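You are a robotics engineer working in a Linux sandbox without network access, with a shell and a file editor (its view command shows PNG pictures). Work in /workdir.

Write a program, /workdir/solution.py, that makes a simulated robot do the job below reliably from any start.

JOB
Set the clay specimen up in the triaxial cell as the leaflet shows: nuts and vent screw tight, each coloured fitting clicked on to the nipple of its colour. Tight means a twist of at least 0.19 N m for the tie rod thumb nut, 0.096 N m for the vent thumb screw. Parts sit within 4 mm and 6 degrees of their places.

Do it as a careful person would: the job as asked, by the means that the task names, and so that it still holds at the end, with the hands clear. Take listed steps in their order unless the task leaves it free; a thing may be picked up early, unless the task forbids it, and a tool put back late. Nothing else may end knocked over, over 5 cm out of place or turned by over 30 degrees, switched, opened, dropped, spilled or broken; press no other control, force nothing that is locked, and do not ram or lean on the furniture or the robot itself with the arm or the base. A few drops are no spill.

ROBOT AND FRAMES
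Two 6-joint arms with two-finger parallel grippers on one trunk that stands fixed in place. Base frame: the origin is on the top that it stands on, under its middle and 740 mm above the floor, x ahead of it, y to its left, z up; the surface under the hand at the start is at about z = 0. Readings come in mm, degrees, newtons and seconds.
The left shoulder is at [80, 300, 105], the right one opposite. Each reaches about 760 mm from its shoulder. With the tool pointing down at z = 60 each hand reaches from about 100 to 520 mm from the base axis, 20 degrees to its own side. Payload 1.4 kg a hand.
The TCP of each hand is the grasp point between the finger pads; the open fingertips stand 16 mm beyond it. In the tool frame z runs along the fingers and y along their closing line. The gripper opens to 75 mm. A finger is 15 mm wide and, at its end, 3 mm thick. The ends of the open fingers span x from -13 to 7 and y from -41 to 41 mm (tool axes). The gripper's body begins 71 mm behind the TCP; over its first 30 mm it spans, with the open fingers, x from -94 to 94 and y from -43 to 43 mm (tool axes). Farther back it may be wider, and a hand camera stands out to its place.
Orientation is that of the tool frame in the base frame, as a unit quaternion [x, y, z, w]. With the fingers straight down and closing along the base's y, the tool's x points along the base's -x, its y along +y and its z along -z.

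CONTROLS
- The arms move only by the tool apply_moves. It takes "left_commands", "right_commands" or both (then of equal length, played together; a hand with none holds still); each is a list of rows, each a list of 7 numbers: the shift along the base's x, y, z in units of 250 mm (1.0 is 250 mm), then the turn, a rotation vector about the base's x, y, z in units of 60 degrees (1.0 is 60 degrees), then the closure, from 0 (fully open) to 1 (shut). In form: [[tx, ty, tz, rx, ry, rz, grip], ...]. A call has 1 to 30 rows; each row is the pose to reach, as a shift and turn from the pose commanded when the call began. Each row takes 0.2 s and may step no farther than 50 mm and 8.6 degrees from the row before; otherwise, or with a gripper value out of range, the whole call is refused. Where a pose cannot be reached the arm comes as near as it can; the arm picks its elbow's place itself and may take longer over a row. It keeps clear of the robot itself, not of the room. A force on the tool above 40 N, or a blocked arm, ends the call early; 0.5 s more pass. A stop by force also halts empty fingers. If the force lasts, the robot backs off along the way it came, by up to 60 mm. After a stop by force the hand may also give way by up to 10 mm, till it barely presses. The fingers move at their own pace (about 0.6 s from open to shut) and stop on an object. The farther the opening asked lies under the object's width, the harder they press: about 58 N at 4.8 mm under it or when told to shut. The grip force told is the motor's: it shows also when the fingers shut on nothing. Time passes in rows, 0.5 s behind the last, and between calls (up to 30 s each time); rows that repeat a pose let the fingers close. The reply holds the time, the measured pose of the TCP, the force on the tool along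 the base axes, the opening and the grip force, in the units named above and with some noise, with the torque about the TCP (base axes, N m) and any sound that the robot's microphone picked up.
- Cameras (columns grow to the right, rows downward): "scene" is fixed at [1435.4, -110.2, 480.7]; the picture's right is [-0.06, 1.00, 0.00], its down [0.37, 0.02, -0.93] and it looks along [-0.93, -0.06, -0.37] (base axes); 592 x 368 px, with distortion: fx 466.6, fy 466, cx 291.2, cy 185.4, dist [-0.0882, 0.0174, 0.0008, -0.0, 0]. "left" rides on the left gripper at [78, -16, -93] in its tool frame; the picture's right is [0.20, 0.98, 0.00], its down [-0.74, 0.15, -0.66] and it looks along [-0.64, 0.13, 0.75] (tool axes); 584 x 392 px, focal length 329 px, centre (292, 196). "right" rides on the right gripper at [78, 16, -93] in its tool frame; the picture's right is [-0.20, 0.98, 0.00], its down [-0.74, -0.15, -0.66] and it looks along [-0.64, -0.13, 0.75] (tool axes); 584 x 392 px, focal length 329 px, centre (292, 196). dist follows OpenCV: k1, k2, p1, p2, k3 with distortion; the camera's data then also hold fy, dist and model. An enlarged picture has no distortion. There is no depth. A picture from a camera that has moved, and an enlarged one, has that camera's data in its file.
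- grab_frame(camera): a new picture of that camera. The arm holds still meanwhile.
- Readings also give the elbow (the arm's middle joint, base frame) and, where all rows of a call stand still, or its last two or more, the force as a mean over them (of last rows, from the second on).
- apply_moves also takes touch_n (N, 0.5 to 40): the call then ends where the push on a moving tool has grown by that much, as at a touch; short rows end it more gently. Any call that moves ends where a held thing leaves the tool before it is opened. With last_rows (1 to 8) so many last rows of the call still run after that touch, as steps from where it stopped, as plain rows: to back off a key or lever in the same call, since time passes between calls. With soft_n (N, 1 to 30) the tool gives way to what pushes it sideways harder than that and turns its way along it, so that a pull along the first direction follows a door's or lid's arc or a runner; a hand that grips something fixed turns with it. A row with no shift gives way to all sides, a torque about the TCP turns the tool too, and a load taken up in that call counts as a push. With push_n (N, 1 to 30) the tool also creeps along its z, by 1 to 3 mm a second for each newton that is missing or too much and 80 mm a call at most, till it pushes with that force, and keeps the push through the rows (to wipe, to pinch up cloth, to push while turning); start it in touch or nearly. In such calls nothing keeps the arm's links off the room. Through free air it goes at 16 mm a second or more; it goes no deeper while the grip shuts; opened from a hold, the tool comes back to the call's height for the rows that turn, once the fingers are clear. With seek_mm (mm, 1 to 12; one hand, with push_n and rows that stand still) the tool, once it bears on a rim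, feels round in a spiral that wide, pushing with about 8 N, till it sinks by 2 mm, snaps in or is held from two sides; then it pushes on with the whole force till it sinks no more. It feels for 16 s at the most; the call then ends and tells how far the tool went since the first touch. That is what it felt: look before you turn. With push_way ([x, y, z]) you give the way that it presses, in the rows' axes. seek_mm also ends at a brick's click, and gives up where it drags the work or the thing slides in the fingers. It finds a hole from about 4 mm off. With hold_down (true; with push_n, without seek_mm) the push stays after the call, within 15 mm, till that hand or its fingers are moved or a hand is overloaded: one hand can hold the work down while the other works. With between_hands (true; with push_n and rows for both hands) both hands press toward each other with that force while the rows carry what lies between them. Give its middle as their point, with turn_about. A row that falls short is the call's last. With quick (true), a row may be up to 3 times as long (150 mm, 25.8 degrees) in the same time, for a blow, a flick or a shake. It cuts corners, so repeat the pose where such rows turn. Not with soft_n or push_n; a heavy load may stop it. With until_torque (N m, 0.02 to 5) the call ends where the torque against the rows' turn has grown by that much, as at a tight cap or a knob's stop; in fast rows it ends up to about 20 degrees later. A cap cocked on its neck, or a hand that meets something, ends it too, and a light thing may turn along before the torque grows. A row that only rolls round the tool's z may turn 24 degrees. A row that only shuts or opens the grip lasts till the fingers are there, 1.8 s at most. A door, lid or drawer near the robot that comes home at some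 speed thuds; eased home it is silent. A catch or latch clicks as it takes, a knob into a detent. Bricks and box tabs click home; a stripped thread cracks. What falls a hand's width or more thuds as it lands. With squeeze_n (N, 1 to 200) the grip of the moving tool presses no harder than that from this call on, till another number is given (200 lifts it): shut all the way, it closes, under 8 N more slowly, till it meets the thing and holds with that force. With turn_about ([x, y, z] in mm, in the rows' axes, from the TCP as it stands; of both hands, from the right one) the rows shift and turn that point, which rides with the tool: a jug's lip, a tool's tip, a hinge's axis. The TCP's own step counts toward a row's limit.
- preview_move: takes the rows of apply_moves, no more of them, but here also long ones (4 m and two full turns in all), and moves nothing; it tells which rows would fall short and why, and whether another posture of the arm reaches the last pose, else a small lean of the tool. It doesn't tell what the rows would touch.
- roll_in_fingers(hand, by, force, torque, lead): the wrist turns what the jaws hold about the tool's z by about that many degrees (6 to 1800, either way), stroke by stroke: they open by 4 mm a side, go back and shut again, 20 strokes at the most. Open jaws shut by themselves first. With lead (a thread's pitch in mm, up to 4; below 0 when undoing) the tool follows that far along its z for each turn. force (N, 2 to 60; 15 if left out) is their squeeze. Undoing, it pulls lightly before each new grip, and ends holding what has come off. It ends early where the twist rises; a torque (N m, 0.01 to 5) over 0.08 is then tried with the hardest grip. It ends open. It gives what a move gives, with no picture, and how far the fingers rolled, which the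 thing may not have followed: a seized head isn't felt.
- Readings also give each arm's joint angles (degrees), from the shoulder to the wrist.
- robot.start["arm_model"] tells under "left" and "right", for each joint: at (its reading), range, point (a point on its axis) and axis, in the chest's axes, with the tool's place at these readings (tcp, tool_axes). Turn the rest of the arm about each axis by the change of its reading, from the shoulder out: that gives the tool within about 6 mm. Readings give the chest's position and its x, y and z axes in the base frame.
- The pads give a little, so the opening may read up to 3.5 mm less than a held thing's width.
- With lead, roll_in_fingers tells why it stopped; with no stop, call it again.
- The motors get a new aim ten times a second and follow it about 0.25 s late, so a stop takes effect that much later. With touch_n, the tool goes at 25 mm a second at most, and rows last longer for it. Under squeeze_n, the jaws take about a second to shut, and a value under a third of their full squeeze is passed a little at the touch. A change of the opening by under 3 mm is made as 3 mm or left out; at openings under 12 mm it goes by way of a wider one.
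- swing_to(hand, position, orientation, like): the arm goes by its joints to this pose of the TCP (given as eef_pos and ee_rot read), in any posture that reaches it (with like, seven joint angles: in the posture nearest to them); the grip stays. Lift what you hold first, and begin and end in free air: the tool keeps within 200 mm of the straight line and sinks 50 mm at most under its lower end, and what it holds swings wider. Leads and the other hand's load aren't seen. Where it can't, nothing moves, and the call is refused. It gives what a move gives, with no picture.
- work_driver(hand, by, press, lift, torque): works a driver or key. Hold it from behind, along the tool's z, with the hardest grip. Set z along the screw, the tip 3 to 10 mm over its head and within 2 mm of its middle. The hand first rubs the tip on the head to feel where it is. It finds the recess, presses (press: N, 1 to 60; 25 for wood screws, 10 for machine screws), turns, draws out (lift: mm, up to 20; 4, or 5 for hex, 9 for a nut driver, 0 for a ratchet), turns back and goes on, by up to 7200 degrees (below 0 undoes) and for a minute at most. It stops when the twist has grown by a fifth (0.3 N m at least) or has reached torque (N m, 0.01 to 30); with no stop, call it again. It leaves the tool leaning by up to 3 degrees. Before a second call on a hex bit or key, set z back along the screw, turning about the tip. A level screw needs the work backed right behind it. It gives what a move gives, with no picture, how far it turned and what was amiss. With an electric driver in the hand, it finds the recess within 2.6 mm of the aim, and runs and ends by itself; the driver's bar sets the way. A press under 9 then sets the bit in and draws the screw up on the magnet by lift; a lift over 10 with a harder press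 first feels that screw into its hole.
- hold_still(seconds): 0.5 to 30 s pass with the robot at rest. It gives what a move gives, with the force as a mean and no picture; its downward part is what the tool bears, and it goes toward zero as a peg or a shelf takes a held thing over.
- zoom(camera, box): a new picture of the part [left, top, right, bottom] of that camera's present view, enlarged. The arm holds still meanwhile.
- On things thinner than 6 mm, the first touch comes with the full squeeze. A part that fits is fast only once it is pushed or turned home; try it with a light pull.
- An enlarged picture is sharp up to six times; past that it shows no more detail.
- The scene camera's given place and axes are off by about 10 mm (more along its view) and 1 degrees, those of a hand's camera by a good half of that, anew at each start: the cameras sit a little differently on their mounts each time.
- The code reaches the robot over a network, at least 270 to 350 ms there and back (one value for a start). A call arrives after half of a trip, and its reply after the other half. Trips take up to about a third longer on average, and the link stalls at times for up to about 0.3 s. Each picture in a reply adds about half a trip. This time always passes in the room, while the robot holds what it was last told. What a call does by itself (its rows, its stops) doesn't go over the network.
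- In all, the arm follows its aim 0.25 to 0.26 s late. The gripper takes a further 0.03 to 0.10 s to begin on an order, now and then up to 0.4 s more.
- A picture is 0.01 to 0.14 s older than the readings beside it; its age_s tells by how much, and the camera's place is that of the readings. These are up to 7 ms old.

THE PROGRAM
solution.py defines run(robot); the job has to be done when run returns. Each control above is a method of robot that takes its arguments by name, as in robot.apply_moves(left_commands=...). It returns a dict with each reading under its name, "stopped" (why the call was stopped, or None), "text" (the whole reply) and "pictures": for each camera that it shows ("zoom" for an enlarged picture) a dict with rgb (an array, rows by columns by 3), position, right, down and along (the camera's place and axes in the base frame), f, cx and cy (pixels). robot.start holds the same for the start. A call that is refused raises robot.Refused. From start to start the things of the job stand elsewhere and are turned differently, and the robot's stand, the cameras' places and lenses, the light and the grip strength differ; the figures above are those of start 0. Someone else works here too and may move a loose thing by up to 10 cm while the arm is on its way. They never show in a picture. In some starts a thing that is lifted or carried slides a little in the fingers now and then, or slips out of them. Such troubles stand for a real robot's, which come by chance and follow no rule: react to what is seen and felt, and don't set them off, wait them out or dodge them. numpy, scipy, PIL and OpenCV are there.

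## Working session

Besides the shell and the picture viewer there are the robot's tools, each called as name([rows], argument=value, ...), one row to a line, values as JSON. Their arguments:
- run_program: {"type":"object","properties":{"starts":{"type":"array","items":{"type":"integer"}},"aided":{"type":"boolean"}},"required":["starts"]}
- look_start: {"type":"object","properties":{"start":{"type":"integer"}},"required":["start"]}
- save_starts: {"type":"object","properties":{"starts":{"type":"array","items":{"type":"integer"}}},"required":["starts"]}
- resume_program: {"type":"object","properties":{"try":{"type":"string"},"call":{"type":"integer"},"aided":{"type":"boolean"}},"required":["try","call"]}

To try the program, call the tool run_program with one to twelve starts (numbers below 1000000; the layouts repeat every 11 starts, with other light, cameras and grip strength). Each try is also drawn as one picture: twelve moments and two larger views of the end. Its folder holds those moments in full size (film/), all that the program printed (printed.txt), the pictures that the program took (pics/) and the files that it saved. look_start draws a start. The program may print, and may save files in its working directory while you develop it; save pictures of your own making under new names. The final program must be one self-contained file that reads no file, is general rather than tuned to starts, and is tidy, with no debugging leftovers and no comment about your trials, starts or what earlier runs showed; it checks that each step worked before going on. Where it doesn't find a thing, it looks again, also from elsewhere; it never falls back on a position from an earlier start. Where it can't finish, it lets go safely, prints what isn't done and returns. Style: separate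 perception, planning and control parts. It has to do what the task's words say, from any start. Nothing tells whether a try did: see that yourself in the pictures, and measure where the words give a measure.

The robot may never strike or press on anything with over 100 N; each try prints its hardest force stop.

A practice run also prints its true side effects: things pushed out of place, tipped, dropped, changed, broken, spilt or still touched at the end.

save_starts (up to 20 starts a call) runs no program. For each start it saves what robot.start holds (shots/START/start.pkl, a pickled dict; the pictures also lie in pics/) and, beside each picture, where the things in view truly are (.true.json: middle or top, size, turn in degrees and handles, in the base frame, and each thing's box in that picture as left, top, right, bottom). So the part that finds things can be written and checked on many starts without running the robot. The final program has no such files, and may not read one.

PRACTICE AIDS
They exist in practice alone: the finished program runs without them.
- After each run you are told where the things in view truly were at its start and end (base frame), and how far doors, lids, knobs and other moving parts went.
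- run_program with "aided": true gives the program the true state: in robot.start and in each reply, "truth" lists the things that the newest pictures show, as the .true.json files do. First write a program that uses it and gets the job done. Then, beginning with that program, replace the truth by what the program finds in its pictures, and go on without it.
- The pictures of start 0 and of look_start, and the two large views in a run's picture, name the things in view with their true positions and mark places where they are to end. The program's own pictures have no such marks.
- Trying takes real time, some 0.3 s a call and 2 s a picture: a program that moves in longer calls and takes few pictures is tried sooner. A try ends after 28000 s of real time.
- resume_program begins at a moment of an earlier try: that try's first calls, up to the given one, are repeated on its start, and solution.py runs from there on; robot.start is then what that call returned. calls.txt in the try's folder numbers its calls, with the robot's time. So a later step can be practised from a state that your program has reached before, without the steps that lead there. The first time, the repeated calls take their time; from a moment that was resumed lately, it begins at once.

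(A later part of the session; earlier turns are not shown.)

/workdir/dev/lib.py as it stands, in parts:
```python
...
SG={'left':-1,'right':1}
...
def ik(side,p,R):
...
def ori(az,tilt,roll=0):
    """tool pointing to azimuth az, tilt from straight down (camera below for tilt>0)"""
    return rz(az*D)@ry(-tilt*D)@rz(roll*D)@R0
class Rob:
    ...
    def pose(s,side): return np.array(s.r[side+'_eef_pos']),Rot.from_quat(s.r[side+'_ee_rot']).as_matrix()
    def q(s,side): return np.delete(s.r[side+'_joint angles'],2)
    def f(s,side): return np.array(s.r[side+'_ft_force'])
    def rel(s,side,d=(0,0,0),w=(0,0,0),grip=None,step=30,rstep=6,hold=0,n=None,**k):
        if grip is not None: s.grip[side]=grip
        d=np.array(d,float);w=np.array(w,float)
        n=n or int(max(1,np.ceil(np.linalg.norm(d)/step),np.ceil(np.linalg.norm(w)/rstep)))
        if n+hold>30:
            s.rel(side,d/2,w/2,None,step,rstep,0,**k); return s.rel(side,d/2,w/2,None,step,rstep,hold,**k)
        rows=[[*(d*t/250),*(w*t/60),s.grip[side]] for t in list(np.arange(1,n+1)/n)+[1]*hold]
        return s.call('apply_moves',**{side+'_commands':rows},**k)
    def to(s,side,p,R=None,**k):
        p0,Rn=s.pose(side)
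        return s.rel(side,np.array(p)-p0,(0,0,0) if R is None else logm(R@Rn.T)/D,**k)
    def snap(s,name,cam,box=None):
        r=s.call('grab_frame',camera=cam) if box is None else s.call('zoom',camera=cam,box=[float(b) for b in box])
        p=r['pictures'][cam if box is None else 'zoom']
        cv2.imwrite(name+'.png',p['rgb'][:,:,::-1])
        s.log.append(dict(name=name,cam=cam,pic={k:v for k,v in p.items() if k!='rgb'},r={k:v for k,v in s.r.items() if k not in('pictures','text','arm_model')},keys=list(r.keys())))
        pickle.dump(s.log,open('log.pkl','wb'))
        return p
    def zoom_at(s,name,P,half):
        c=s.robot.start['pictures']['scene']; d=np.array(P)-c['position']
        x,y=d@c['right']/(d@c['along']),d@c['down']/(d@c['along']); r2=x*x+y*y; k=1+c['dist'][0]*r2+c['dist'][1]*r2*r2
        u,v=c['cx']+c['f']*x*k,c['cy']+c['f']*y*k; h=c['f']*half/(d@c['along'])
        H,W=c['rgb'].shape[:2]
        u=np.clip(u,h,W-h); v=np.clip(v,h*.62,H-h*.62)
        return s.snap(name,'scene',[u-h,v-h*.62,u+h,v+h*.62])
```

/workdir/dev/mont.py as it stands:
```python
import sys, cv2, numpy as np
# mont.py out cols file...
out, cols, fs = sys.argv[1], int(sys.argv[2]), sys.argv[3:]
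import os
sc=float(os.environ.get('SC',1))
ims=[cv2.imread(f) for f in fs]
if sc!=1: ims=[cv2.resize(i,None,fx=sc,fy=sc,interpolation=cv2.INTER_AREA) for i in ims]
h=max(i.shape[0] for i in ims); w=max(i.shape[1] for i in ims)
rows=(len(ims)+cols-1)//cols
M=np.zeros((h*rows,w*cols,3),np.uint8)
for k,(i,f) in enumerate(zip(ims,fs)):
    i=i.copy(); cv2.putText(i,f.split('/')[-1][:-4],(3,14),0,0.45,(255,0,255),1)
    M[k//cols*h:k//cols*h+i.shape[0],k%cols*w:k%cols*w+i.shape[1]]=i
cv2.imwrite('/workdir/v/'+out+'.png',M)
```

run_program(starts=[10])

```text
start 10: the program ran to its end; ended at 36 s after 24 calls; force stops 0; side effects: none; picture: runs/005_start10/film.png
truly, at the start (base frame, mm): triaxial cell base middle [409.0, -94.0, 99.0], turned 145.0 degrees; porous disc middle [815.0, -264.0, 20.0], turned 128.0 degrees; porous disc middle [772.0, -209.0, 20.0], turned 128.0 degrees; triaxial specimen middle [648.0, -73.0, 38.0], turned 166.0 degrees; loading pad middle [729.0, -154.0, 24.0], turned 128.0 degrees; cell chamber middle [545.0, -268.0, 71.0], turned 119.0 degrees; cell head middle [668.0, -375.0, 18.0], turned 141.0 degrees; loading ram middle [123.0, 129.0, 53.0], turned 121.0 degrees; tie rod thumb nut middle [217.0, -26.0, 16.0], turned 121.0 degrees; tie rod thumb nut middle [186.0, 25.0, 16.0], turned 121.0 degrees; tie rod thumb nut middle [155.0, 76.0, 16.0], turned 121.0 degrees; vent thumb screw middle [183.0, 166.0, 35.0], turned 121.0 degrees; cell line coupler middle [400.0, 222.0, 17.0], turned 120.0 degrees; back line coupler middle [493.0, 89.0, 17.0], turned 119.0 degrees; pore pressure sensor middle [453.0, 174.0, 25.0], turned 161.0 degrees; leaflet middle [466.0, -519.0, 133.0], turned 124.0 degrees
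truly, at the end (base frame, mm): triaxial cell base middle [409.0, -94.0, 99.0], turned 145.0 degrees; porous disc middle [815.0, -264.0, 20.0], turned 128.0 degrees; porous disc middle [772.0, -209.0, 20.0], turned 128.0 degrees; triaxial specimen middle [648.0, -73.0, 38.0], turned 166.0 degrees; loading pad middle [729.0, -154.0, 24.0], turned 128.0 degrees; cell chamber middle [545.0, -268.0, 71.0], turned 119.0 degrees; cell head middle [668.0, -375.0, 18.0], turned 141.0 degrees; loading ram middle [123.0, 129.0, 53.0], turned 121.0 degrees; tie rod thumb nut middle [217.0, -26.0, 16.0], turned 121.0 degrees; tie rod thumb nut middle [186.0, 25.0, 16.0], turned 121.0 degrees; tie rod thumb nut middle [155.0, 76.0, 16.0], turned 121.0 degrees; vent thumb screw middle [183.0, 166.0, 35.0], turned 121.0 degrees; cell line coupler middle [400.0, 222.0, 17.0], turned 120.0 degrees; back line coupler middle [493.0, 89.0, 17.0], turned 119.0 degrees; pore pressure sensor middle [453.0, 174.0, 25.0], turned 161.0 degrees; disc rest middle [772.0, -209.0, 8.0], turned 128.0 degrees
[450.   49.9 122.5] [0.2 0.6 0.5]
[450.4  49.4 102.9] [0.2 0.2 1.9]
[450.   48.9  82.8] [-0.1  0.4  0.7]
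STOP apply_moves stopped in row 5 (left hand): the force on the tool changed by as much as was asked; the commanded pose now lies on the row's line, as far along as the tool got
[449.9  48.7  63.8] [ 0.9  0.4 -0.1]
clock: 14.2
left_eef_pos: [449.9, 48.7, 63.8]
left_ee_rot: [0.316, 0.753, -0.221, 0.533]
left_ft_force: [0.9, 0.4, -0.1]
left_ft_torque: [0.0, 0.03, 0.0]
left_gripper_width: 0.0
left_gripper_force: 39.4
left_joint angles: [27.5, 12.4, 0.0, 135.6, -37.5, 73.4, -6.4]
left_elbow: [127.9, 265.0, 363.1]
right_eef_pos: [399.1, -296.6, 126.8]
right_ee_rot: [0.001, 1.0, 0.003, -0.01]
right_ft_force: [-0.2, 1.0, 0.7]
right_ft_torque: [-0.01, 0.02, 0.0]
right_gripper_width: 75.0
right_gripper_force: 0.0
right_joint angles: [0.4, 26.3, 0.0, 71.9, 83.0, 89.7, 0.5]
right_elbow: [196.9, -299.2, 342.1]
left joints allow a turn about the tool's z of: [110.0, -120.0]
chest position: [0.2, -0.1, 104.9]
chest axes: [[1.0, 0.0, 0.0], [0.0, 1.0, 0.0], [0.0, 0.0, 1.0]]
stopped in row 5 (left hand): the force on the tool changed by as much as was asked; the commanded pose now lies on the row's line, as far along as the tool got
STOP apply_moves stopped in row 1 (right hand): the force on the tool changed by as much as was asked; the commanded pose now lies on the row's line, as far along as the tool got
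[ 668.4 -149.2   78.6] [-4.4 -1.3 -1.3]
[ 670.3 -142.6   66.3] [ 0.3  1.  -0.1]
[ 679.8 -140.5   84.9] [ 1.3 -0.3  0.5]
[ 674.7 -139.9   80.3] [-4.4 -1.1  0.8]
```

```bash
cd /workdir/runs/005_start10; python3 ../../dev/mont.py a 3 c2.png c3.png t0.png t1.png t2.png t3.png
```

```text
(no output)
```

View /workdir/v/a.png

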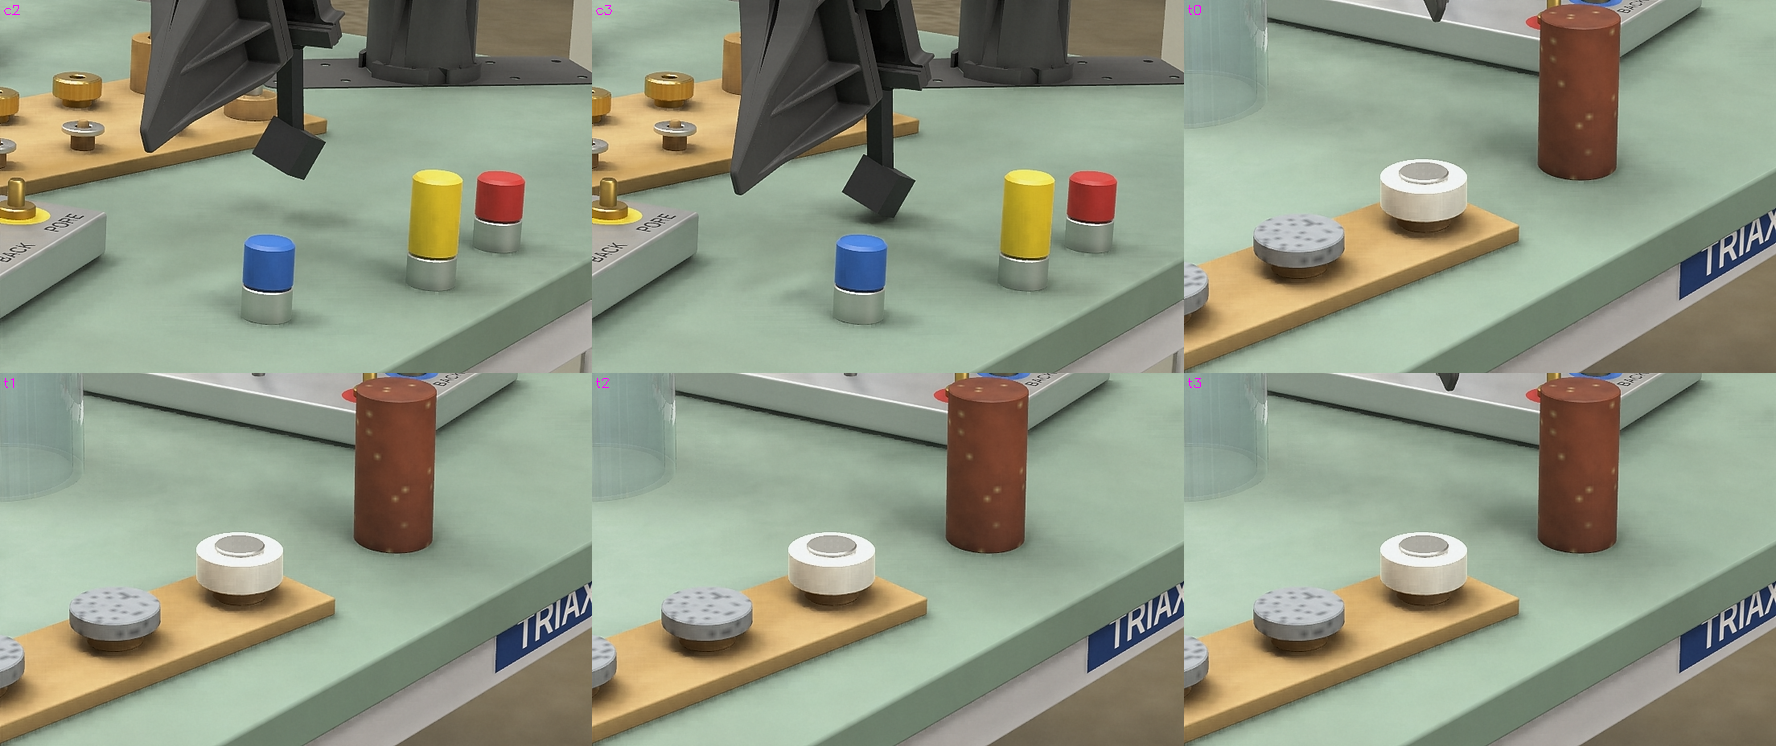

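```bash
cd /workdir
cat > solution.py <<'E'
import sys; sys.path.insert(0,'/workdir/dev')
from lib import *
def run(robot):
    b=Rob(robot)
    S='right'
    b.to(S,(400,-280,250),ori(0,35),grip=1)
    b.to(S,(600,-170,250),ori(10,55))
    b.to(S,(650,-150,70),ori(14,50)); print(b.pose(S)[0],b.q(S))
    b.to(S,(650,-150,70),ori(14,50)); print(b.pose(S)[0],b.q(S))
    for dx in (0,10,20,30,40,50):
        p=b.pose(S)[0]+[dx,0,-40]
        print(p,ik(S,p,b.pose(S)[1]), robot.preview_move(right_commands=[[dx/250,0,-40/250,0,0,0,1]])['text'][:250])
    b.to(S,(655,-150,25),ori(14,49),step=10); print(b.pose(S)[0],b.q(S))
    b.zoom_at('t0',(690,-150,30),130)
    b.rel(S,(0,0,-15),step=3,touch_n=8);print(b.pose(S)[0],b.f(S))
    b.zoom_at('t1',(690,-150,30),130)
    b.rel(S,(0,0,2))
    for i in range(4):
        r=b.rel(S,(7,6,0),step=3); print(b.pose(S)[0],b.f(S),b.q(S))
        b.zoom_at(f't{i+2}',(690,-150,30),130)
        if r['stopped']: break
    b.rel(S,(-40,-10,40))
E
```

```text
(no output)
```

run_program(starts=[10])

```text
start 10: the program ran to its end; ended at 27 s after 24 calls; force stops 0; side effects: none; picture: runs/006_start10/film.png
truly, at the start (base frame, mm): triaxial cell base middle [409.0, -94.0, 99.0], turned 145.0 degrees; porous disc middle [815.0, -264.0, 20.0], turned 128.0 degrees; porous disc middle [772.0, -209.0, 20.0], turned 128.0 degrees; triaxial specimen middle [648.0, -73.0, 38.0], turned 166.0 degrees; loading pad middle [729.0, -154.0, 24.0], turned 128.0 degrees; cell chamber middle [545.0, -268.0, 71.0], turned 119.0 degrees; cell head middle [668.0, -375.0, 18.0], turned 141.0 degrees; loading ram middle [123.0, 129.0, 53.0], turned 121.0 degrees; tie rod thumb nut middle [217.0, -26.0, 16.0], turned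 121.0 degrees; tie rod thumb nut middle [186.0, 25.0, 16.0], turned 121.0 degrees; tie rod thumb nut middle [155.0, 76.0, 16.0], turned 121.0 degrees; vent thumb screw middle [183.0, 166.0, 35.0], turned 121.0 degrees; cell line coupler middle [400.0, 222.0, 17.0], turned 120.0 degrees; back line coupler middle [493.0, 89.0, 17.0], turned 119.0 degrees; pore pressure sensor middle [453.0, 174.0, 25.0], turned 161.0 degrees; leaflet middle [466.0, -519.0, 133.0], turned 124.0 degrees
truly, at the end (base frame, mm): triaxial cell base middle [409.0, -94.0, 99.0], turned 145.0 degrees; porous disc middle [815.0, -264.0, 20.0], turned 128.0 degrees; porous disc middle [772.0, -209.0, 20.0], turned 128.0 degrees; triaxial specimen middle [648.0, -73.0, 38.0], turned 166.0 degrees; loading pad middle [729.0, -154.0, 24.0], turned 128.0 degrees; cell chamber middle [545.0, -268.0, 71.0], turned 119.0 degrees; cell head middle [668.0, -375.0, 18.0], turned 141.0 degrees; loading ram middle [123.0, 129.0, 53.0], turned 121.0 degrees; tie rod thumb nut middle [217.0, -26.0, 16.0], turned 121.0 degrees; tie rod thumb nut middle [186.0, 25.0, 16.0], turned 121.0 degrees; tie rod thumb nut middle [155.0, 76.0, 16.0], turned 121.0 degrees; vent thumb screw middle [183.0, 166.0, 35.0], turned 121.0 degrees; cell line coupler middle [400.0, 222.0, 17.0], turned 120.0 degrees; back line coupler middle [493.0, 89.0, 17.0], turned 119.0 degrees; pore pressure sensor middle [453.0, 174.0, 25.0], turned 161.0 degrees; disc rest middle [772.0, -209.0, 8.0], turned 128.0 degrees
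[ 652.5 -149.    77. ] [14.5 43.7 67.7 17.6 90.7  0.4]
[ 651.3 -149.3   71.3] [14.3 44.  68.1 17.5 89.9  0.2]
[ 651.3 -149.3   31.3] [14.27 46.24 73.43  9.96 89.95  0.2 ] every row is in reach
[ 661.3 -149.3   31.3] [14.   48.65 69.1  11.89 89.74  0.03] every row is in reach
[ 671.3 -149.3   31.3] [13.74 51.22 64.41 14.   89.54 -0.14] every row is in reach
[ 681.3 -149.3   31.3] [13.48 54.01 59.27 16.36 89.34 -0.3 ] every row is in reach
[ 691.3 -149.3   31.3] [13.24 57.1  53.49 19.06 89.15 -0.46] every row is in reach
[ 701.3 -149.3   31.3] [13.01 60.65 46.74 22.26 88.97 -0.6 ] every row is in reach
[ 655.4 -149.2   24.1] [14.2 48.7 69.7 12.8 89.8  0. ]
[ 655.2 -149.8    8. ] [-1.   0.4  0.4]
[ 661.9 -145.6    7.9] [-2.2 -0.7 -1.1] [14.4 51.7 67.9 11.7 89.9  0.1]
[ 668.8 -140.3    7.6] [-3.9 -2.3 -0.6] [14.7 53.9 63.9 13.6 90.1  0.2]
[ 676.1 -133.9    7.5] [-5.6 -1.7 -0.3] [15.2 56.4 59.2 15.7 90.4  0.5]
[ 683.  -128.1    7.9] [-4.2 -0.5  0.8] [15.6 58.9 54.3 18.1 90.7  0.8]
```

```bash
cd /workdir/runs/006_start10; python3 ../../dev/mont.py a 3 t0.png t1.png t2.png t3.png t4.png t5.png
```

```text
(no output)
```

View /workdir/v/a.png

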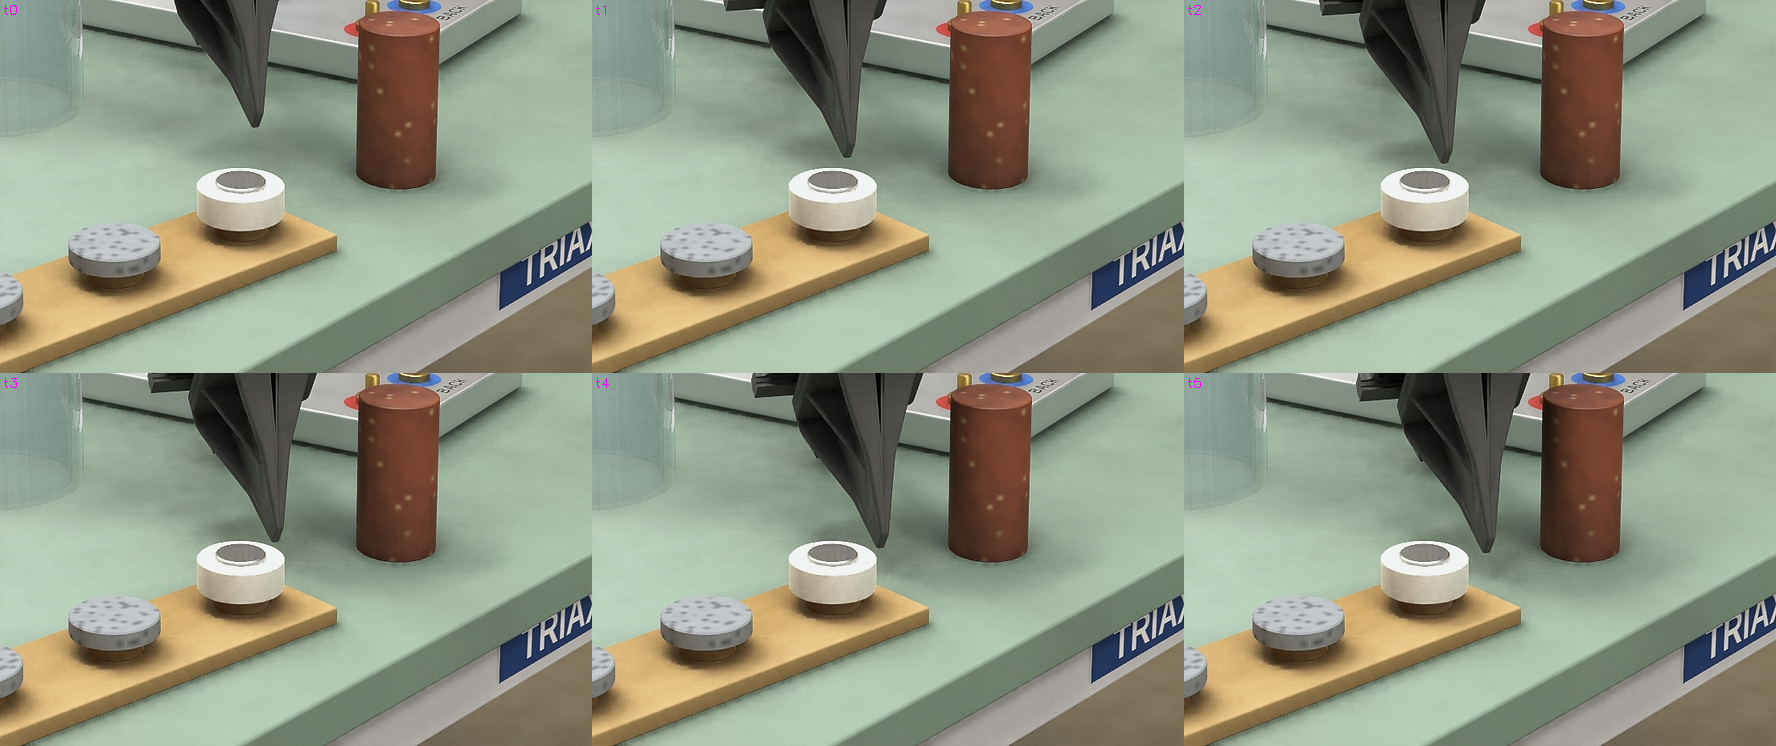

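```bash
cd /workdir; cat > solution.py <<'E'
import sys; sys.path.insert(0,'/workdir/dev')
from lib import *
def run(robot):
    b=Rob(robot)
    T={}
    for t in robot.start['truth']: T.setdefault(t['name'],[]).append(t)
    seen={}
    def note():
        for t in b.r['truth']:
            k=(t['name'],tuple(t['centre']))
            seen[k]=t
    note()
    C=lambda n,i=0: np.array(T[n][i]['centre'])
    b.snap('s_full','scene',[0,0,592,368])
    c=C('triaxial cell base')
    for n,P,h in [('base',c*[1,1,0]+[0,0,80],190),('base2',c*[1,1,0]+[0,0,20],130),('rods',c*[1,1,0]+[0,-20,170],110),('head',C('cell head'),90),('cham',C('cell chamber'),130),('spec',C('triaxial specimen'),90),('disc',C('porous disc',1),110),('cpl',C('pore pressure sensor'),130),('tray',C('tie rod thumb nut',2)+[0,20,20],150)]:
        b.zoom_at('s_'+n,P,h); note()
    def look(S,name,P,az,tilt,dist,zoom=None):
        R=ori(az,tilt); s=SG[S]
        cam=np.array([78,16*s,-93]); al=np.array([-.64,-.13*s,.75]); al=al+np.array([.74,.15*s,.66])*.2
        p=np.array(P)-R@(cam+al*dist)
        print(name,p,ik(S,p,R))
        b.to(S,p,R); b.to(S,p,R,hold=2)
        b.snap(name,S); note()
        if zoom: b.snap(name+'z',S,[292-zoom,130-zoom*.67,292+zoom,130+zoom*.67])
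    b.rel('left',(0,0,40),(0,-15,0))
    look('left','h_cpl',C('pore pressure sensor'),-10,0,260,100)
    b.rel('left',(0,0,50),(0,-15,0))
    look('left','h_tray',C('tie rod thumb nut',1)+[20,20,0],-60,-5,270,110)
    look('left','h_tray2',C('loading ram')+[30,10,-10],-60,-5,240,110)
    b.to('left',(300,150,250),ori(-40,20))
    look('left','h_base',c*[1,1,0]+[0,0,30],-50,5,330,130)
    b.to('left',(400,250,200),ori(0,20))
    S='right'
    b.to(S,(400,-280,260),ori(0,30))
    look(S,'r_rods',c*[1,1,0]+[-10,-20,190],30,30,250,110)
    b.to(S,(400,-280,260),ori(0,30))
    look(S,'r_cham',C('cell chamber')+[0,0,60],5,15,280,110)
    for k,t in seen.items(): print({a:v for a,v in t.items() if a!='box'}) if t['name'] not in T else 0
    pickle.dump(list(seen.values()),open('truth.pkl','wb'))
E
```

```text
(no output)
```

run_program(starts=[10], aided=true)

```text
start 10: the program ran to its end; ended at 43 s after 40 calls; force stops 0; side effects: none; picture: runs/007_start10/film.png
truly, at the start (base frame, mm): triaxial cell base middle [409.0, -94.0, 99.0], turned 145.0 degrees; porous disc middle [815.0, -264.0, 20.0], turned 128.0 degrees; porous disc middle [772.0, -209.0, 20.0], turned 128.0 degrees; triaxial specimen middle [648.0, -73.0, 38.0], turned 166.0 degrees; loading pad middle [729.0, -154.0, 24.0], turned 128.0 degrees; cell chamber middle [545.0, -268.0, 71.0], turned 119.0 degrees; cell head middle [668.0, -375.0, 18.0], turned 141.0 degrees; loading ram middle [123.0, 129.0, 53.0], turned 121.0 degrees; tie rod thumb nut middle [217.0, -26.0, 16.0], turned 121.0 degrees; tie rod thumb nut middle [186.0, 25.0, 16.0], turned 121.0 degrees; tie rod thumb nut middle [155.0, 76.0, 16.0], turned 121.0 degrees; vent thumb screw middle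 [183.0, 166.0, 35.0], turned 121.0 degrees; cell line coupler middle [400.0, 222.0, 17.0], turned 120.0 degrees; back line coupler middle [493.0, 89.0, 17.0], turned 119.0 degrees; pore pressure sensor middle [453.0, 174.0, 25.0], turned 161.0 degrees; leaflet middle [466.0, -519.0, 133.0], turned 124.0 degrees
truly, at the end (base frame, mm): triaxial cell base middle [409.0, -94.0, 99.0], turned 145.0 degrees; porous disc middle [815.0, -264.0, 20.0], turned 128.0 degrees; porous disc middle [772.0, -209.0, 20.0], turned 128.0 degrees; triaxial specimen middle [648.0, -73.0, 38.0], turned 166.0 degrees; loading pad middle [729.0, -154.0, 24.0], turned 128.0 degrees; cell chamber middle [545.0, -268.0, 71.0], turned 119.0 degrees; cell head middle [668.0, -375.0, 18.0], turned 141.0 degrees; tie rod washer middle [277.0, 10.0, 19.0], turned 121.0 degrees; loading ram middle [123.0, 129.0, 53.0], turned 121.0 degrees; tie rod thumb nut middle [217.0, -26.0, 16.0], turned 121.0 degrees; tie rod thumb nut middle [186.0, 25.0, 16.0], turned 121.0 degrees; tie rod thumb nut middle [155.0, 76.0, 16.0], turned 121.0 degrees; vent thumb screw middle [183.0, 166.0, 35.0], turned 121.0 degrees; cell line coupler middle [400.0, 222.0, 17.0], turned 120.0 degrees; back line coupler middle [493.0, 89.0, 17.0], turned 119.0 degrees; pore pressure sensor middle [453.0, 174.0, 25.0], turned 161.0 degrees
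h_cpl [402.1  172.82 161.32] [19.28 34.25 51.42 94.33 90.    9.28]
h_tray [175.48  75.86 165.37] [62.23 10.3  85.22 89.47 89.81  2.22]
h_tray2 [131.28 160.62 164.72] [ 62.12 -10.57 106.2   89.37  89.81   2.12]
h_base [330.86 -27.33 219.95] None
r_rods [ 305.54 -157.57  277.92] [30.14 -6.02 75.95 80.07 90.07  0.12]
r_cham [ 446.75 -264.55  264.25] None
{'name': 'tie rod washer', 'centre': [277.0, 10.0, 19.0], 'size': [22.0, 22.0, 3.0], 'yaw': 121.0, 'tilt': 0, 'foot_top_z': [17.0, 20.0]}
{'name': 'tie rod washer', 'centre': [246.0, 61.0, 19.0], 'size': [22.0, 22.0, 3.0], 'yaw': 121.0, 'tilt': 0, 'foot_top_z': [17.0, 20.0]}
{'name': 'tie rod washer', 'centre': [215.0, 112.0, 19.0], 'size': [22.0, 22.0, 3.0], 'yaw': 121.0, 'tilt': 0, 'foot_top_z': [17.0, 20.0]}
```

```bash
cd /workdir/runs/007_start10; python3 ../../dev/mont.py a 3 h_cplz.png h_trayz.png h_tray2z.png h_base.png h_basez.png r_rods.png r_rodsz.png r_cham.png r_chamz.png;  python3 ../../dev/mont.py b 3 s_rods.png s_cham.png s_tray.png
```

```text
(no output)
```

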